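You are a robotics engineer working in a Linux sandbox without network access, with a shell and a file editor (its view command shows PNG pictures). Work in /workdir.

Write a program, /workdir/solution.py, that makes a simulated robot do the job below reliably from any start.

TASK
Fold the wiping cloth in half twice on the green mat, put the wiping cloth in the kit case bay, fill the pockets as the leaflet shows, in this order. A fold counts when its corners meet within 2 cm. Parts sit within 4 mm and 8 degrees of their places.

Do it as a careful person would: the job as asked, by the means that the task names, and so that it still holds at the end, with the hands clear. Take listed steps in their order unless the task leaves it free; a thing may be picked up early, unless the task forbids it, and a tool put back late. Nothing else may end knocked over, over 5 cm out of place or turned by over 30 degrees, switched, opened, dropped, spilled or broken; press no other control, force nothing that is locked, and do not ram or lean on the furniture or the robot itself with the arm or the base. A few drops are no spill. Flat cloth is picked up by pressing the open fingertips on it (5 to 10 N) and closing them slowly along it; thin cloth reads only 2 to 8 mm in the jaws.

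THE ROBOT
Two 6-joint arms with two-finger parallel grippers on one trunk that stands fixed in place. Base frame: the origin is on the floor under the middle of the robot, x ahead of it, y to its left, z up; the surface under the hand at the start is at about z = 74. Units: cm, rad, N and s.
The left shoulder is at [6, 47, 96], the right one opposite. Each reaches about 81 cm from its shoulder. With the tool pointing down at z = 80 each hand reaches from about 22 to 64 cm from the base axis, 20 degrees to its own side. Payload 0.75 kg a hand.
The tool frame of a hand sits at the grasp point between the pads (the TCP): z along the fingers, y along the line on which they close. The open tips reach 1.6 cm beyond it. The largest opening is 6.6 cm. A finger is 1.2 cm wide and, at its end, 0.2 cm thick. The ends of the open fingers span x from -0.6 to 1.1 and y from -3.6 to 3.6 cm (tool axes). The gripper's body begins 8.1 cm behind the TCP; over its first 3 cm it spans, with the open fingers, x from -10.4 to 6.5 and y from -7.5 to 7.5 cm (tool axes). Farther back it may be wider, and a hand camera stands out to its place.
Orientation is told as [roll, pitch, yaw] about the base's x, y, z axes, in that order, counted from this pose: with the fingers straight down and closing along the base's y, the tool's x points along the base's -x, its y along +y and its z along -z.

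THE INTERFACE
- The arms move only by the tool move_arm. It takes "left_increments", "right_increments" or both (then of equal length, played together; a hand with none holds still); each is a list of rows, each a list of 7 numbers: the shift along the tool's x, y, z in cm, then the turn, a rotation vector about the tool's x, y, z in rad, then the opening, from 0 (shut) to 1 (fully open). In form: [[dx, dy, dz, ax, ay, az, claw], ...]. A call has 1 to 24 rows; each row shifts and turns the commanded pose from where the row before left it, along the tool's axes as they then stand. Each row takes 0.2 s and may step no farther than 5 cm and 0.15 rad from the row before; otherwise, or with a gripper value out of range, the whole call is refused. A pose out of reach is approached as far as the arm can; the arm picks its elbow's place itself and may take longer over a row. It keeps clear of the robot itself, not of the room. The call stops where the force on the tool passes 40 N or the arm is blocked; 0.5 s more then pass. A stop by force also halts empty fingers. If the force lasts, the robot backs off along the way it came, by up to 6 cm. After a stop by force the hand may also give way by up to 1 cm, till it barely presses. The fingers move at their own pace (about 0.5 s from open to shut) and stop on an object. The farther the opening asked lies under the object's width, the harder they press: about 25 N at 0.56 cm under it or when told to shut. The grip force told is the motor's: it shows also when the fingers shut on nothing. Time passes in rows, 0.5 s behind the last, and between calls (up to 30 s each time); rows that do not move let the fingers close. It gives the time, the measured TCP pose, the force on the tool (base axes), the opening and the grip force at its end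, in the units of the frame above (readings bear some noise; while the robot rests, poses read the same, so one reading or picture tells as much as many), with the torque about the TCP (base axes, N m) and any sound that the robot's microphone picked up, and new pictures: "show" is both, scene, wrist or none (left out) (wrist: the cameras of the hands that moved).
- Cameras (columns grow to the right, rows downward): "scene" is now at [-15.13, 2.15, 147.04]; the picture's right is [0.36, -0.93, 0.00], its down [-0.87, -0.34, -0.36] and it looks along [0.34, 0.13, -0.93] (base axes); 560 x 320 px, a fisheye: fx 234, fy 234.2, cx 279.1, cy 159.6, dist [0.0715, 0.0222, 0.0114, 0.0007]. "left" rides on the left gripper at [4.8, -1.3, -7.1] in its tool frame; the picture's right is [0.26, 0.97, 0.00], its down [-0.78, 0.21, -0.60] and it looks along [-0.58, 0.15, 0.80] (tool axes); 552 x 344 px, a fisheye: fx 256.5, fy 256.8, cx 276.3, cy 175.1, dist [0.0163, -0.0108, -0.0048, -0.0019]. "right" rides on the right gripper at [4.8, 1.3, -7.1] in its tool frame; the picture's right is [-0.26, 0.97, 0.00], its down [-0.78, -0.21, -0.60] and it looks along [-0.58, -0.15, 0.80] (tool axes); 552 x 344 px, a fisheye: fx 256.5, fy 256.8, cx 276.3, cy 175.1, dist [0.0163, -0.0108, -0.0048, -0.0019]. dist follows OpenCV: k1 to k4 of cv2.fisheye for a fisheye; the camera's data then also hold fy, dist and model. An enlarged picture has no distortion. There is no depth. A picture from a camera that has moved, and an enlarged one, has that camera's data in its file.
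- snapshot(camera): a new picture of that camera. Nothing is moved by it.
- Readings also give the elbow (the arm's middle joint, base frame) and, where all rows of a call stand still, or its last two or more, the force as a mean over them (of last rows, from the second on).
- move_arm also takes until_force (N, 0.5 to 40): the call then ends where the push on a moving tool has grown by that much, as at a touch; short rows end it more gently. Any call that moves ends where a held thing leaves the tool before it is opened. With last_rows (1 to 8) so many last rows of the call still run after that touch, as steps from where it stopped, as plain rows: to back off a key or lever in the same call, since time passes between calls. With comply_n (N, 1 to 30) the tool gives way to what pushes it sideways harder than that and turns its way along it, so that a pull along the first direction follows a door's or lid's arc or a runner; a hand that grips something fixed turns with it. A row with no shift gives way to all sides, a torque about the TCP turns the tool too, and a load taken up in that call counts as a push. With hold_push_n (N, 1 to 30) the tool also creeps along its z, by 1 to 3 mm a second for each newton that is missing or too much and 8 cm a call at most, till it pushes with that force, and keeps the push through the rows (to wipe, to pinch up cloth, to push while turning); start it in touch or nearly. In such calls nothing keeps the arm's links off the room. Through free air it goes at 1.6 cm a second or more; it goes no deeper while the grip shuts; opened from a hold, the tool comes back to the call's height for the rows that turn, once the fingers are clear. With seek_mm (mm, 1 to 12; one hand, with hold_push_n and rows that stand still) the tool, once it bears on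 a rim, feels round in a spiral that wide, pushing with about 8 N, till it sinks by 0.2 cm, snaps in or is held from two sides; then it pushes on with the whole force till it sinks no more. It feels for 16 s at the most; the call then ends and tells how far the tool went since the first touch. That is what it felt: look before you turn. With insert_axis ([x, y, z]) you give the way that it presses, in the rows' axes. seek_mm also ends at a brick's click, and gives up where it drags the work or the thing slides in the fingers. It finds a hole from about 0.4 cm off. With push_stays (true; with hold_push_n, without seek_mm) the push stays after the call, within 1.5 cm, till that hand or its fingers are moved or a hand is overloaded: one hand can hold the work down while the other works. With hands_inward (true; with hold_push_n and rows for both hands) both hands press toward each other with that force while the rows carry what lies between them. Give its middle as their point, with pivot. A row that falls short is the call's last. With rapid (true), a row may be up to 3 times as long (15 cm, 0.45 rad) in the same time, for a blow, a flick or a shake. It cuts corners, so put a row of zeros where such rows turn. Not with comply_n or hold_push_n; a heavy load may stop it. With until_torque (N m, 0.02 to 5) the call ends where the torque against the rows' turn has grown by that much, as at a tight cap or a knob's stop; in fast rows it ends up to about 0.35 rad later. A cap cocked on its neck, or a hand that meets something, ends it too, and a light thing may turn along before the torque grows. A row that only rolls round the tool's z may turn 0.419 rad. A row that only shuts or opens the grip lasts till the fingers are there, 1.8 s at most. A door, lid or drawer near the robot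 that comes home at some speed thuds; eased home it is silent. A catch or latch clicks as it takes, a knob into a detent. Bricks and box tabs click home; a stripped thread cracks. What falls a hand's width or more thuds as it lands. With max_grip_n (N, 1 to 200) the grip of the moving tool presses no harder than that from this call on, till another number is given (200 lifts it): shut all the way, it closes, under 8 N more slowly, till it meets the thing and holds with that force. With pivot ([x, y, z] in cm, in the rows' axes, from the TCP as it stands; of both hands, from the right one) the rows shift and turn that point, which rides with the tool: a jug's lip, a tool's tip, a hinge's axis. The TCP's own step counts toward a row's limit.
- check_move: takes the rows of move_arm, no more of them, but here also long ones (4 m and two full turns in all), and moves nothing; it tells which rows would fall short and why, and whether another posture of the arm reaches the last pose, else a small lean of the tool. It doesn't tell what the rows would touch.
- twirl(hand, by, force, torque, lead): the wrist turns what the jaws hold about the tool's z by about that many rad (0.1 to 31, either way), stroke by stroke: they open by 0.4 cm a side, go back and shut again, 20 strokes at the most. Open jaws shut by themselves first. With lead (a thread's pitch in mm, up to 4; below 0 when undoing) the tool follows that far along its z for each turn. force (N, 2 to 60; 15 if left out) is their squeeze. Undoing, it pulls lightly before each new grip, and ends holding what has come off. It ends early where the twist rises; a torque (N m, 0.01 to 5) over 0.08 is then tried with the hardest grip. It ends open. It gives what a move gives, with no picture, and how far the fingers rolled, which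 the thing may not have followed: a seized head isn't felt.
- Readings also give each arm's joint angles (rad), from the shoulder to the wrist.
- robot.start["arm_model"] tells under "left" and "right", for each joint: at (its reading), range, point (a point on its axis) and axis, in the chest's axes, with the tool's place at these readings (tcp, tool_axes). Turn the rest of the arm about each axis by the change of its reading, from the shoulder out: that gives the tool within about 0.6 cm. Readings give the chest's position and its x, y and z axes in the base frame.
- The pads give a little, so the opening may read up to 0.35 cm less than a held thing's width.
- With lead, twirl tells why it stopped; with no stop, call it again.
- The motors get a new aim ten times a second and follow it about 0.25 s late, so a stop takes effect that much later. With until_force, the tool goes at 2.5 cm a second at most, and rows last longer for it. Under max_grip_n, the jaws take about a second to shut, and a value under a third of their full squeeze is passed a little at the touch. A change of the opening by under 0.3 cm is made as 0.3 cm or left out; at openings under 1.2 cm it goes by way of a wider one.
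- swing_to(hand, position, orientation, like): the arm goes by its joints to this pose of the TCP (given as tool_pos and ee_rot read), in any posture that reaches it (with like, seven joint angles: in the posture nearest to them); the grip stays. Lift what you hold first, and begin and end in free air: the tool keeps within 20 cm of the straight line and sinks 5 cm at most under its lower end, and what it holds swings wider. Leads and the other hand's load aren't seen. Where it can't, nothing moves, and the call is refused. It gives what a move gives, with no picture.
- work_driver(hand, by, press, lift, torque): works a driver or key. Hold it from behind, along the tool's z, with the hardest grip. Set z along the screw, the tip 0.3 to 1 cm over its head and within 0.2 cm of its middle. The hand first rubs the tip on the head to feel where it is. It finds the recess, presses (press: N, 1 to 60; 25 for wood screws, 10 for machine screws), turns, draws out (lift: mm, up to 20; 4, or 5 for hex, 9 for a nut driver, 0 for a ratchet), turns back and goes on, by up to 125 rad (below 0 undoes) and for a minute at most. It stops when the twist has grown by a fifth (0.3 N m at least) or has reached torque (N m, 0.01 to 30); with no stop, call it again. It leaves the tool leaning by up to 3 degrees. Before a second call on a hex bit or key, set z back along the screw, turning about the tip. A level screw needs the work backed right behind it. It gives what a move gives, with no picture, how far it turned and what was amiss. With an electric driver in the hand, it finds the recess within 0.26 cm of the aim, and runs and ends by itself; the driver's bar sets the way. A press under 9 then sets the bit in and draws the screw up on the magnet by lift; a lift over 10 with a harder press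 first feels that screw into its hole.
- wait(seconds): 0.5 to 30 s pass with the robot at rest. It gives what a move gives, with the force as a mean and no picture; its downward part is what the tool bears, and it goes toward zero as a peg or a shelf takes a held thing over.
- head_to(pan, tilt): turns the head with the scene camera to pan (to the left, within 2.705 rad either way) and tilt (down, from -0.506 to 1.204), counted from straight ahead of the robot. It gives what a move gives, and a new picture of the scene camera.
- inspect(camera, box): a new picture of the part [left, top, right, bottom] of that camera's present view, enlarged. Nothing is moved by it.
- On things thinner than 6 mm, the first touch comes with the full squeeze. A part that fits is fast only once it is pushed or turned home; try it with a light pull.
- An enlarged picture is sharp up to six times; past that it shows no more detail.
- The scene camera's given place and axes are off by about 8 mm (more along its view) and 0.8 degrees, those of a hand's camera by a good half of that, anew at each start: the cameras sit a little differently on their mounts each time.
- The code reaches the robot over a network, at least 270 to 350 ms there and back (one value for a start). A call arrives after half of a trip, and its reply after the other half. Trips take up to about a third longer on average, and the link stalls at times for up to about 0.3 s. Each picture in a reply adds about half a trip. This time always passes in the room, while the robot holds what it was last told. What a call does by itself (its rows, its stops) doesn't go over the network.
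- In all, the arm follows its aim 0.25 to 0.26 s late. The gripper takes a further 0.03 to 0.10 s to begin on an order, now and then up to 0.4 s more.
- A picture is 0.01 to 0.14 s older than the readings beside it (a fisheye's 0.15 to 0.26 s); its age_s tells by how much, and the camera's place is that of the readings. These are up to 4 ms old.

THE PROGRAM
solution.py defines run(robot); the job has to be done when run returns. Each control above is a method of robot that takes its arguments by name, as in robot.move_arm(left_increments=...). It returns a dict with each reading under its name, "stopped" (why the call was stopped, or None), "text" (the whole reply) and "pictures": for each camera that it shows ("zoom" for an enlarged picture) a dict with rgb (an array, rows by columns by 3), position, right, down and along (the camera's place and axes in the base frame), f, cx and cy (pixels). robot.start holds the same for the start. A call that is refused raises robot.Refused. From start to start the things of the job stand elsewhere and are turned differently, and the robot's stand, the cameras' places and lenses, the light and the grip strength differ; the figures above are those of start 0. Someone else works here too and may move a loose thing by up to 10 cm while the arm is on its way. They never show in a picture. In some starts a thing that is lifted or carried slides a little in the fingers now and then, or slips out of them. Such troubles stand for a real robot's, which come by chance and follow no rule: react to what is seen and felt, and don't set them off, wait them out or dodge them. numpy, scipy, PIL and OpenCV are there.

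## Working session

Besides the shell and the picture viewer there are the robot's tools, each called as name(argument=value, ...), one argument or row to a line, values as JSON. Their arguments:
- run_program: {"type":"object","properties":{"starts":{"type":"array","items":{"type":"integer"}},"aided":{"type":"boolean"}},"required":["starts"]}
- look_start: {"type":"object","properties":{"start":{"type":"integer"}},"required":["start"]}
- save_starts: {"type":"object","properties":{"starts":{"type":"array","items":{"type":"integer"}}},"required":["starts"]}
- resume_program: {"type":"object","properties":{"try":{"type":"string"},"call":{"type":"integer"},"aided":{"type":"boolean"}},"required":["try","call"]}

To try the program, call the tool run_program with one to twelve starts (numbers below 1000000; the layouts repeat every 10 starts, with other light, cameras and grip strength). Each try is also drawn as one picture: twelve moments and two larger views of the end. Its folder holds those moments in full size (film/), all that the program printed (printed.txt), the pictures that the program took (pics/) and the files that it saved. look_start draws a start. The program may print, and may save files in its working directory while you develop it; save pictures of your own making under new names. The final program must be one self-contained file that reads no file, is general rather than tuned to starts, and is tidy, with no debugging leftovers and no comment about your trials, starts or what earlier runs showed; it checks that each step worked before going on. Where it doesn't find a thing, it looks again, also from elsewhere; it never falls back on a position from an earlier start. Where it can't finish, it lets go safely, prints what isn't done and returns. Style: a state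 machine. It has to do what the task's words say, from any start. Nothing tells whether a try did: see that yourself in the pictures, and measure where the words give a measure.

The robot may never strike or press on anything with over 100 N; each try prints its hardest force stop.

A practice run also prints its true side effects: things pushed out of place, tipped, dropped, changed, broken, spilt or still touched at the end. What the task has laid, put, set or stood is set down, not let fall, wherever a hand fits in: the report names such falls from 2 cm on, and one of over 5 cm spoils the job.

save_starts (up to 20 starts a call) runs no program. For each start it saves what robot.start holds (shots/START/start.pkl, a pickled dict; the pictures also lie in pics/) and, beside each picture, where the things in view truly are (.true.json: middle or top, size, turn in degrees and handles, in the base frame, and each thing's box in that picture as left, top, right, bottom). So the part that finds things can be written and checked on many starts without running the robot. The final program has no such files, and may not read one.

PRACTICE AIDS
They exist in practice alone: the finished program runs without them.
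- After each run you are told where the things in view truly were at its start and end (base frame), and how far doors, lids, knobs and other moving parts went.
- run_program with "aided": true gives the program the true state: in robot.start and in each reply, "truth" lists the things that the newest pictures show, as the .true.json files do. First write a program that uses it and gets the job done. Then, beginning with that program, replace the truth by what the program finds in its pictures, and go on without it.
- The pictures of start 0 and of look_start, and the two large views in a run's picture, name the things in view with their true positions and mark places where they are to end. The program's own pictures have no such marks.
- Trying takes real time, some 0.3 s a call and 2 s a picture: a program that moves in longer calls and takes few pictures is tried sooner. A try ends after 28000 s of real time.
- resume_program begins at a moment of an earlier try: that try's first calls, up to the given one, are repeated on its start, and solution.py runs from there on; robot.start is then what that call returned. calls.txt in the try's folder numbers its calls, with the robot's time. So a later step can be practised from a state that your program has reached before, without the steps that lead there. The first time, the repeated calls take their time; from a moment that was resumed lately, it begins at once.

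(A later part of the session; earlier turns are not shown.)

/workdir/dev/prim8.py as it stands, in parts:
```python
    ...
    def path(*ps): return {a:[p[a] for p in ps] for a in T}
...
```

```bash
cd /workdir; cat > dev/sum.py <<'E'
import sys,glob,re,os
for d in sorted(glob.glob('/workdir/runs/'+sys.argv[1]),key=lambda d:int(d.split('start')[1])):
    L=open(d+'/log.txt').read().split('\n'); print(os.path.basename(d),*[l[4:].replace("'",'') for l in L if l.startswith('VAR')])
    out=[]
    for l in L:
        if l.startswith('MISS1'): out.append('1:'+l[6:l.index('seen')].replace(' ',',').replace('],[','|').replace(',,',',').strip(','))
        elif l.startswith('MOUTH'): out.append('m'+l.split()[-1].strip(']'))
        elif l.startswith('FLAP shut'): out.append('g'+l.split()[-2])
        elif l.startswith('MISS2'): out.append('\n     F2 '+l[l.index('pairs'):l.index('seen')])
        elif l.startswith('MISST'): out.append('T '+l[l.index('max')+4:l.index('seen')])
        elif l.startswith('gap'): out.append('g'+l[4:])
        elif l.startswith('MISS3'): out.append('BAY '+l[l.index('pairs'):l.index('seen')])
        elif l.startswith('TROUBLE'): out.append('!'+l[8:].split(' ',1)[1][-22:]+'!')
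    print('    ',*out)
E
python3 dev/sum.py '046_*'
```

```text
046_start4 {S: 1, pin2: 0, ax: 0, ay: 0, lift: 0, lean: 0.8, advance: 0}
     1:[,0.4,-0.1|1.8,0.,] 1:[-0.1,-0.4|-0.2,-1.7] m2.1 g0.21 
     F2 pairs [0.6 1.9 1.6 0.8] diag [0.7 2.1] max 2.1 off [0.5 0.7 0.5]  T 1.8  g0.48 BAY pairs [1.1 2.2 1.9 0.8] diag [1.1 1.7] max 2.2 
046_start15 {S: 1, pin2: 1, ax: 0, ay: 0, lift: 0, lean: 0.8, advance: 0}
     1:[,0.4,-0.7|,0.4,-0.6] 1:[-0.7,-0.4|-0.6,-0.4] m1.3 g0.22 
     F2 pairs [1.1 0.8 0.5 1.3] diag [0.6 1.1] max 1.3 off [0.6 0.1 0.3]  T 1.3  g0.81 BAY pairs [1.2 2.  1.5 1.7] diag [0.8 0.6] max 2.0  !oes not lie in the bay! T 2.0  T 2.0  T 2.0  T 2.0  !reach [ 46. -39.  74.]! T 2.0  !reach [ 46. -39.  74.]! T 2.0  !reach [ 46. -39.  74.]! T 2.0 
046_start23 {S: 1, pin2: 0, ax: 0, ay: 0, lift: 2, lean: 0.95, advance: 0}
     1:[,0.3,-0.7|,0.3,-0.6] 1:[-0.8,-0.3|-0.6,-0.3] m1. m m !er layer does not lift! 
     F2 pairs [ 0.9  0.8 31.6 31.5] diag [32.4 30.8] max 32.4 off [-31.6  -1.7  -0. ]  
     F2 pairs [ 0.9  0.8 32.  31.9] diag [32.7 31.2] max 32.7 off [-32.   -1.5  -0. ]  m2.1 g0.24 
     F2 pairs [0.9 1.  1.2 1. ] diag [1.9 0.8] max 1.9 off [-0.9  0.4  0.5]  T 2.0  g0.3 !t hold all four layers! T 2.1  g0.32 BAY pairs [1.1 0.8 1.5 1.1] diag [2.2 0.6] max 2.2 
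046_start36 {S: 1, pin2: 1, ax: 0, ay: 0, lift: 2, lean: 0.95, advance: 0}
     1:[,0.3,-0.7|,0.8,-0.6] 1:[-0.8,-0.4|-0.7,-0.7] m1.7 g0.22 
     F2 pairs [1.  1.5 1.4 2.6] diag [1.7 2.2] max 2.6 off [1.8 0.4 0.2]  T 2.6  g0.7 BAY pairs [1.1 1.8 8.5 8.7] diag [9.5 7.6] max 9.5 
046_start47 {S: 1, pin2: 0, ax: 0, ay: 0, lift: 0, lean: 0.8, advance: 0.55}
     1:[,0.2,-0.9|,0.2,-0.7] 1:[-0.9,-0.3|-0.8,-0.2] m1.3 g0.23 
     F2 pairs [1.1 1.2 1.3 3. ] diag [2.  2.4] max 3.0 off [ 2.1 -0.4  0. ]  T 3.8  g0.46 BAY pairs [1.2 1.6 2.7 4.5] diag [3.6 3.6] max 4.5 
046_start58 {S: 1, pin2: 1, ax: 0, ay: 0, lift: 0, lean: 0.8, advance: 0.55}
     1:[,0.,-0.7|,0.4,-0.5] 1:[-0.7,-0.1|-0.6,-0.3] m1.4 !s now the measured one! 
     F2 pairs [ 0.8  0.7 31.2 31.1] diag [31.8 30.5] max 31.8 off [-31.2  -1.3  -0. ]  m1.4 g0.24 
     F2 pairs [0.8 1.9 2.3 3.3] diag [3.6 2.4] max 3.6 off [-0.3 -2.8  0.1] 
046_start69 {S: 2, pin2: 0, ax: 0, ay: 0, lift: 2, lean: 0.95, advance: 0}
     1:[,0.1,-0.6|,0.4,-0.5] 1:[-0.7,-0.2|-0.7,-0.4] m1.7 g0.25 
     F2 pairs [0.8 0.8 0.7 1.2] diag [0.5 0.9] max 1.2 off [0.5 0.3 0.3]  T 1.3  g0.36 BAY pairs [0.6 1.7 2.3 1.5] diag [1.5 1.8] max 2.3 
046_start70 {S: 2, pin2: 1, ax: 0, ay: 0, lift: 2, lean: 0.95, advance: 0}
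     1:[,0.1,-1.1|,0.4,-0.8] 1:[-1.1,-0.2|-1.,-0.4] m0.5 m0.5 m0.6 !er layer does not lift! 
     F2 pairs [ 1.1  1.2 30.4 30.4] diag [31.5 29.3] max 31.5 off [-30.4  -0.7  -0.1]  m1.9 g0.22 
     F2 pairs [1.3 2.2 2.1 0.6] diag [1.3 1.7] max 2.2 off [-0.4  0.3  0.8]  T 2.6  T 2.5  g0.87 BAY pairs [1.2 1.9 4.7 7.7] diag [6.5 5.8] max 7.7 
046_start81 {S: 2, pin2: 0, ax: 0, ay: 0, lift: 3, lean: 1.15, advance: 0}
     1:[,0.4,-1.,|,0.4,-0.6] 1:[-1.,-0.3|-1.,-0.3] m1.6 g0.23 
     F2 pairs [1.1 0.8 0.9 2.5] diag [1.4 1.9] max 2.5 off [1.6 0.3 0.2]  T 2.6  g0.34 BAY pairs [0.8 1.8 0.9 3.1] diag [2.3 1.4] max 3.1 
046_start92 {S: 2, pin2: 1, ax: 0, ay: 0, lift: 3, lean: 1.15, advance: 0}
     1:[,0.3,-0.8|,0.1,-0.8] 1:[-0.9,-0.4|-0.8,-0.1] m0.4 m0.4 m0.5 !er layer does not lift! 
     F2 pairs [ 0.9  0.8 31.5 31.5] diag [32.3 30.7] max 32.3 off [-31.5   0.7  -0. ]  
     F2 pairs [ 1.   0.8 32.2 32.1] diag [33.  31.3] max 33.0 off [-32.1  -1.   -0. ]  m1.5 g0.25 
     F2 pairs [1.  0.9 1.6 2.3] diag [1.4 2.3] max 2.3 off [1.2 1.4 0.2]  T 2.4  g0.0 !t hold all four layers! T 2.4  g0.33 BAY pairs [0.7 1.5 1.7 3. ] diag [2.3 2.2] max 3.0 
046_start101 {S: 2, pin2: 0, ax: 0, ay: 0, lift: 0, lean: 0.8, advance: 0.55}
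     1:[,0.1,-0.8|,0.4,-0.7] 1:[-0.8,-0.2|-0.7,-0.4] m1.7 g0.26 
     F2 pairs [0.8 0.8 0.6 1.4] diag [0.8 0.9] max 1.4 off [ 0.6 -0.2  0.5]  T 1.4  g0.93 BAY pairs [0.5 1.5 1.2 0.9] diag [0.5 0.7] max 1.5 
046_start110 {S: 2, pin2: 1, ax: 0, ay: 0, lift: 0, lean: 0.8, advance: 0.55}
     1:[,0.1,-0.9|,0.3,-0.8] 1:[-1.,-0.1|-0.8,-0.2] m0.2 m0.2 m0.2 !er layer does not lift! 
     F2 pairs [ 0.9  1.  31.7 31.8] diag [32.7 30.8] max 32.7 off [-31.7   0.4  -0.1]  
     F2 pairs [ 1.   0.9 32.1 32. ] diag [33.  31.1] max 33.0 off [-32.   -0.5  -0.1]  m m0.8 m0.9 !er layer does not lift! 
     F2 pairs [ 0.9  0.8 31.3 31.1] diag [32.  30.4] max 32.0 off [-31.2   0.   -0. ]  m0.9 m0.9 m0.9 !er layer does not lift! 
     F2 pairs [ 0.9  0.8 31.2 31. ] diag [31.9 30.3] max 31.9 off [-31.1   1.2  -0. ]  m m m1.1 !er layer does not lift! 
     F2 pairs [ 1.   0.9 30.9 30.6] diag [31.6 29.9] max 31.6 off [-30.7   1.8  -0. ]  
     F2 pairs [ 1.   0.9 31.5 31.3] diag [32.3 30.5] max 32.3 off [-31.4  -0.7  -0. ] 
```

```bash
cd /workdir; wc -l src/*.py dev/*.py; cat dev/build.sh; cat src/10_geom.py
```

```text
   145 src/10_geom.py
   217 src/20_arm.py
   164 src/30_mat.py
   442 src/40_cloth.py
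   329 src/50_parts.py
   124 src/60_grips.py
   283 src/70_moves.py
   255 src/80_job.py
    14 dev/a1.py
    20 dev/a2.py
     9 dev/a3.py
    36 dev/a4.py
    12 dev/an6.py
    36 dev/base.py
     4 dev/c1.py
    35 dev/common.py
    34 dev/dry.py
    26 dev/e1.py
    61 dev/e10.py
    72 dev/e11.py
    34 dev/e12.py
    25 dev/e13.py
    26 dev/e14.py
     5 dev/e15.py
    13 dev/e16.py
    15 dev/e17.py
    17 dev/e18.py
    20 dev/e19.py
    52 dev/e2.py
    17 dev/e20.py
    60 dev/e3.py
    44 dev/e4.py
    38 dev/e5.py
    37 dev/e6.py
    59 dev/e7.py
    71 dev/e8.py
    36 dev/e9.py
     7 dev/f1.py
    13 dev/g1.py
    14 dev/gf.py
    28 dev/held_t.py
    19 dev/ins.py
    12 dev/ins2.py
    22 dev/ins3.py
    24 dev/k.py
    22 dev/kin.py
    29 dev/kp.py
    40 dev/load.py
    14 dev/mont.py
    16 dev/mouth.py
    16 dev/mouth2.py
    18 dev/mv.py
    15 dev/off.py
   266 dev/old_cloth_031.py
   230 dev/old_cloth_032.py
   270 dev/old_cloth_033.py
   276 dev/old_cloth_034.py
   286 dev/old_cloth_035.py
   345 dev/old_cloth_037.py
   371 dev/old_cloth_039.py
   362 dev/old_cloth_041.py
   378 dev/old_cloth_043.py
    23 dev/overview.py
    26 dev/p0.py
    99 dev/p1.py
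    11 dev/pic.py
    25 dev/plan_t.py
    52 dev/prim.py
    74 dev/prim2.py
    62 dev/prim3.py
    18 dev/prim4.py
    40 dev/prim5.py
    38 dev/prim6.py
    68 dev/prim7.py
    73 dev/prim8.py
    20 dev/prof.py
     7 dev/res.py
    17 dev/sh.py
    18 dev/sh1.py
    20 dev/sh2.py
    21 dev/sh3.py
    35 dev/spy.py
     9 dev/st.py
    14 dev/sum.py
    15 dev/t_cal.py
    17 dev/tip.py
    57 dev/vis0.py
    74 dev/xlib.py
  6913 total
#!/bin/bash
cd /workdir; cat src/[1-8]*.py dev/spy.py "$@" > solution.py; python3 -m py_compile solution.py && echo built
"""Folds the wiping cloth twice, lays it in the kit case's bay and seats the parts in their pockets."""
import copy
from collections import Counter, namedtuple

import cv2
import numpy as np
from scipy import ndimage
from scipy.optimize import least_squares
from scipy.spatial.transform import Rotation

# Lengths are in cm and angles in rad. The work frame is the base frame with the table top at TABLE.
TABLE = 74.0
MAT_SIDE = 44.0
AHEAD, LEFT, UP = np.eye(3)
STILL = np.zeros(3)
TOOL_DOWN = np.diag([-1.0, 1.0, -1.0])
FULL_GAP = 6.6
TIP = 1.6
SAFE_HEIGHT = TABLE + 12.0
HEAD_TILT = 0.8
TAKING_ROOM, LEAVING_ROOM = 2.2, 1.2


class Trouble(Exception):
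    """A step cannot be done."""


def require(condition, trouble):
    if not condition:
        raise Trouble(trouble)


# ---------------------------------------------------------------- geometry

Pose = namedtuple("Pose", "p R")


def turn(vector):
    return Rotation.from_rotvec(vector).as_matrix()


def turn_of(matrix):
    return Rotation.from_matrix(matrix).as_rotvec()


def ry(angle):
    c, s = np.cos(angle), np.sin(angle)
    return np.array([[c, 0, s], [0, 1, 0], [-s, 0, c]])


def rz(angle):
    c, s = np.cos(angle), np.sin(angle)
    return np.array([[c, -s, 0], [s, c, 0], [0, 0, 1]])


def norm(vector):
    return np.linalg.norm(vector, axis=-1)


def unit(vector):
    return np.asarray(vector, float) / (norm(vector)[..., None] + 1e-12)


def at(point, z):
    """The point at another height."""
    return np.array([point[0], point[1], z], float)


def heading(vector):
    return np.arctan2(vector[1], vector[0])


def toward(angle):
    return np.array([np.cos(angle), np.sin(angle), 0.0])


def left_of(direction):
    return np.cross(UP, direction)


def tilt(direction, angle):
    """The turn that swings a downward tool's fingertips toward this level direction."""
    return turn(np.cross(direction, UP) * angle)


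def tipped(tip, R):
    """The pose that has its fingertips at this point."""
    return Pose(tip - R[:, 2] * TIP, R)


def raised(pose, height):
    return Pose(pose.p + UP * height, pose.R)


def wrap(angle, period=2 * np.pi):
    return (angle + period / 2) % period - period / 2


class View:
    """A picture with its camera, fisheye or pinhole."""

    def __init__(self, picture):
        self.rgb = np.asarray(picture["rgb"], np.float32)
        u, _, v = np.linalg.svd(np.array([picture["right"], picture["down"], picture["along"]], float).T)
        self.told = self.pose = Pose(np.array(picture["position"], float), u @ v)
        self.focal = np.array([picture["f"], picture.get("fy", picture["f"])], float)
        self.centre = np.array([picture["cx"], picture["cy"]], float)
        self.dist = picture.get("dist")

    def placed(self, pose):
        other = copy.copy(self)
        other.pose = pose
        return other

    def stretch(self, angle):
        square, k = angle * angle, self.dist
        return 1 + square * (k[0] + square * (k[1] + square * (k[2] + square * k[3])))

    def project(self, points):
        d = (np.asarray(points, float) - self.pose.p) @ self.pose.R
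        if self.dist is None:
            return self.centre + self.focal * d[..., :2] / np.maximum(d[..., 2:], 1e-3)
        radius = np.hypot(d[..., 0], d[..., 1]) + 1e-12
        angle = np.minimum(np.arctan2(radius, d[..., 2]), 1.45)
        return self.centre + self.focal * d[..., :2] * (angle * self.stretch(angle) / radius)[..., None]

    def ray(self, pixels):
        m = (np.asarray(pixels, float) - self.centre) / self.focal
        if self.dist is None:
            d = np.concatenate([m, np.ones_like(m[..., :1])], -1)
        else:
            angle = bent = norm(m) + 1e-12
            for _ in range(12):
                angle = bent / self.stretch(np.minimum(angle, 1.45))
            d = np.concatenate([m * (np.sin(angle) / bent)[..., None], np.cos(angle)[..., None]], -1)
        return unit(d) @ self.pose.R.T

    def hit(self, pixels, z):
        """Where the rays of these pixels meet the level z."""
        d = self.ray(pixels)
        return self.pose.p + d * (z - self.pose.p[2]) / np.minimum(d[..., 2:], -1e-3)


def sample(image, pixels, outside=0.0):
    return ndimage.map_coordinates(image, [pixels[..., 1], pixels[..., 0]], order=1, cval=outside)
```

```bash
cd /workdir; cat src/20_arm.py
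```

```text
# ---------------------------------------------------------------- arms

class Arm:
    """Kinematics of one arm, and the error between its readings and its true pose."""

    UPPER, FORE, HAND = np.array([6.0, 0.0, 30.0]), 30.0, 19.97
    # Spread of the error: camera shift and turn on its mount, then the six joints' offsets.
    SPREAD = np.array([0.5] * 3 + [0.008] * 3 + [0.02] * 3 + [0.04] * 3)
    # Joint ranges, with the wrist kept bent away from its singular posture.
    LOW, HIGH = np.array([-3.0, -1.8, 0.05, -2.2, 0.2, -2.9]), np.array([3.0, 1.2, 3.0, 2.2, 2.15, 2.9])

    def __init__(self, name, start):
        self.name = name
        self.side = 1 if name == "left" else -1
        self.shoulder = np.array([6.0, 47.0 * self.side, 96.0])
        self.error = np.zeros(12)
        self.rise = 0.0
        self.update(start)
        self.aim = self.read.R
        self.opening = FULL_GAP if self.gap > FULL_GAP - 0.3 else self.gap
        self.whole = View(start["pictures"][name])
        camera = self.whole.told
        self.mount = Pose(self.read.R.T @ (camera.p - self.read.p), self.read.R.T @ camera.R)

    def update(self, reply):
        value = lambda key: np.array(reply[f"{self.name}_{key}"], float)
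        self.read = Pose(value("tool_pos"), Rotation.from_euler("xyz", value("ee_rot")).as_matrix() @ TOOL_DOWN)
        self.gap, self.squeeze = float(value("finger_gap")), float(value("grip_force"))
        self.force, self.torque = value("force"), value("torque")
        self.angles = value("joint angles")

    def forward(self, q):
        upper = rz(q[0]) @ ry(q[1])
        fore = upper @ ry(q[2])
        tool = fore @ rz(q[3]) @ ry(q[4]) @ rz(q[5])
        return Pose(self.shoulder + upper @ self.UPPER + fore[:, 2] * self.FORE + tool[:, 2] * self.HAND, tool)

    def inverse(self, pose):
        wrist = pose.p - pose.R[:, 2] * self.HAND - self.shoulder
        upper, offset = norm(self.UPPER), np.arctan2(self.UPPER[0], self.UPPER[2])
        bend = np.arccos(np.clip((wrist @ wrist - upper ** 2 - self.FORE ** 2) / (2 * upper * self.FORE), -1, 1))
        lean = np.arctan2(norm(wrist[:2]), wrist[2]) - np.arctan2(self.FORE * np.sin(bend),
                                                                  upper + self.FORE * np.cos(bend))
        m = (rz(heading(wrist)) @ ry(lean + bend)).T @ pose.R
        return np.array([heading(wrist), lean - offset, bend + offset, np.arctan2(m[1, 2], m[0, 2]),
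                         np.arccos(np.clip(m[2, 2], -1, 1)), np.arctan2(m[2, 1], -m[2, 0])])

    def true_of(self, read):
        pose = self.forward(self.inverse(read) + self.error[6:])
        return Pose(pose.p + UP * self.rise, pose.R)

    def reading_of(self, pose):
        """The reading that the arm gives when it truly is at this pose."""
        read = pose
        for _ in range(3):
            true, model = self.true_of(read), self.forward(self.inverse(read))
            read = Pose(pose.p - true.p + model.p, pose.R @ true.R.T @ model.R)
        return read

    @property
    def pose(self):
        return self.true_of(self.read)

    def tool_in(self, view):
        """The true pose of the tool when its camera took this view."""
        R = view.told.R @ self.mount.R.T
        return self.true_of(Pose(view.told.p - R @ self.mount.p, R))

    def camera_at(self, tool):
        return Pose(tool.p + tool.R @ (self.mount.p + self.error[:3]), tool.R @ turn(self.error[3:6]) @ self.mount.R)

    def bearing(self, point):
        return heading(point - self.shoulder)

    @property
    def tip(self):
        pose = self.pose
        return pose.p + pose.R[:, 2] * TIP

    @property
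    def holds(self):
        return self.opening == 0 and self.gap > 0.1

    def reaches(self, pose):
        return norm(pose.p - pose.R[:, 2] * self.HAND - self.shoulder) < 59.3 and self.inverse(pose)[1] < 1.17

    def margin(self, pose):
        """How far, in rad, the joints are from their limits at this pose."""
        q = self.inverse(pose)
        return min((q - self.LOW).min(), (self.HIGH - q).min()) if self.reaches(pose) else -1.0

    def swing(self, goal):
        """Poses that lead to the goal with the joints turning evenly."""
        begin, end = self.inverse(self.pose), self.inverse(goal)
        return [self.forward(q) for q in np.linspace(begin, end, int(abs(end - begin).max() / 0.12) + 2)[1:]]

    def lean_for(self, tips, R, direction, least=0.0):
        """The least lean toward this direction with which the fingertips reach all these points."""
        for lean in np.arange(least, 1.2, 0.02):
            if all(self.reaches(tipped(tip, tilt(direction, lean) @ R)) for tip in tips):
                return lean
        raise Trouble(f"the {self.name} hand cannot reach {np.round(tips[0])}")

    def reaching(self, tip, R):
        """The pose with the fingertips at this point, leaned outward from R as far as the reach needs."""
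        out, closing = toward(self.bearing(tip)), unit(at(R[:, 1], 0))
        direction = unit(out - 0.5 * closing * (out @ closing))
        return tipped(tip, tilt(direction, self.lean_for([tip], R, direction)) @ R)

    def upright(self, point, yaw, least=0.0):
        """The pose at this point with the tool turned by yaw and pointing down as nearly as it can."""
        point, R = np.asarray(point, float), rz(yaw) @ TOOL_DOWN
        out = toward(self.bearing(point))
        return Pose(point, tilt(out, self.lean_for([point - UP * TIP], R, out, least)) @ R)


class Rig:
    """The robot: moves in the work frame and corrected pictures."""

    def __init__(self, robot):
        self.robot = robot
        self.left, self.right = self.arms = [Arm(name, robot.start) for name in ("left", "right")]
        self.scene_error = np.zeros(6)
        self.scene, self.pan = View(robot.start["pictures"]["scene"]), None

    def call(self, name, **arguments):
        reply = getattr(self.robot, name)(**arguments)
        if "left_tool_pos" in reply:
            for arm in self.arms:
                arm.update(reply)
        return reply

    def play(self, rows, may_stop=False, **options):
        """Runs rows that are given in the base frame as (shift, turn, opening). True if none was stopped."""
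        count = max(len(each) for each in rows.values())
        for first in range(0, count, 24):
            increments, aims = {}, {}
            for arm, each in rows.items():
                each = each + [(STILL, STILL, each[-1][2])] * (count - len(each))
                R, out = arm.aim, []
                for shift, spin, opening in each[first:first + 24]:
                    out.append([float(v) for v in (*(R.T @ shift), *(R.T @ spin), opening / FULL_GAP)])
                    R = turn(spin) @ R
                increments[arm.name + "_increments"], aims[arm] = out, (R, opening)
            reply = self.call("move_arm", **increments, **options)
            for arm, (R, opening) in aims.items():
                short = reply["stopped"] or f"{arm.name} hand out of reach" in reply["text"]
                arm.aim, arm.opening = arm.read.R if short else R, opening
            if reply["stopped"]:
                require(may_stop, reply["stopped"])
                return False
        return True

    def move(self, paths, step=4.0, still=0, opening=None, **options):
        """Takes each arm through its poses, in step, starting from where it is measured to be."""
        rows = {arm: [] for arm in paths}
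        last = {arm: arm.read for arm in paths}
        gaps = {arm: arm.opening if opening is None else opening for arm in paths}
        for index in range(max(len(path) for path in paths.values())):
            legs = {}
            for arm, path in paths.items():
                goal = arm.reading_of(path[min(index, len(path) - 1)])
                legs[arm], last[arm] = (goal.p - last[arm].p, turn_of(goal.R @ last[arm].R.T)), goal
            count = int(max(max(norm(shift) / step, norm(spin) / 0.14) for shift, spin in legs.values())) + 1
            for arm, (shift, spin) in legs.items():
                rows[arm] += [(shift / count, spin / count, gaps[arm])] * count
        for arm in paths:
            rows[arm] += [(STILL, STILL, gaps[arm])] * still
        return self.play(rows, **options)

    def settle(self, goals, tolerance=0.15, tries=3):
        """Corrects the arms until they rest at their goals."""
        for _ in range(tries):
            off = {arm: [goal] for arm, goal in goals.items()
                   if norm(goal.p - arm.pose.p) > tolerance
                   or norm(turn_of(goal.R @ arm.pose.R.T)) > tolerance / 15}
            if off:
                self.move(off, still=2)

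    def follow(self, plans, **options):
        """Plays each arm's (pose, opening) steps as they stand, from wherever it is."""
        rows = {}
        for arm, plan in plans.items():
            reads = [arm.reading_of(pose) for pose, _ in plan]
            rows[arm] = [(b.p - a.p, turn_of(b.R @ a.R.T), opening)
                         for a, b, (_, opening) in zip(reads, reads[1:], plan[1:])]
        return self.play(rows, **options)

    def grip(self, arms, openings, **options):
        """Steps the fingers through these openings while the arms stand still."""
        return self.play({arm: [(STILL, STILL, gap) for gap in openings] for arm in arms}, **options)

    def corrected(self, view, arm=None):
        if arm:
            return view.placed(arm.camera_at(arm.tool_in(view)))
        p, R = view.told
        return view.placed(Pose(p + R @ self.scene_error[:3], R @ turn(self.scene_error[3:])))

    def snapshot(self, arm=None):
        name = arm.name if arm else "scene"
        return self.corrected(View(self.call("snapshot", camera=name)["pictures"][name]), arm)

    def aim_head(self, pan):
        if pan != self.pan:
            self.scene, self.pan = View(self.call("head_to", pan=pan, tilt=HEAD_TILT)["pictures"]["scene"]), pan

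    def zoom(self, points, arm=None):
        """An enlarged picture of these points, from the scene camera or from an arm's."""
        whole = arm.whole.placed(arm.camera_at(arm.pose)) if arm else self.corrected(self.scene)
        pixels = whole.project(points)
        size = np.array(whole.rgb.shape[1::-1]) - 1
        low = np.clip(pixels.min(0), 0, size - 40)
        high = np.clip(pixels.max(0), low + 40, size)
        reply = self.call("inspect", camera=arm.name if arm else "scene", box=[int(v) for v in (*low, *high)])
        return self.corrected(View(reply["pictures"]["zoom"]), arm)
```

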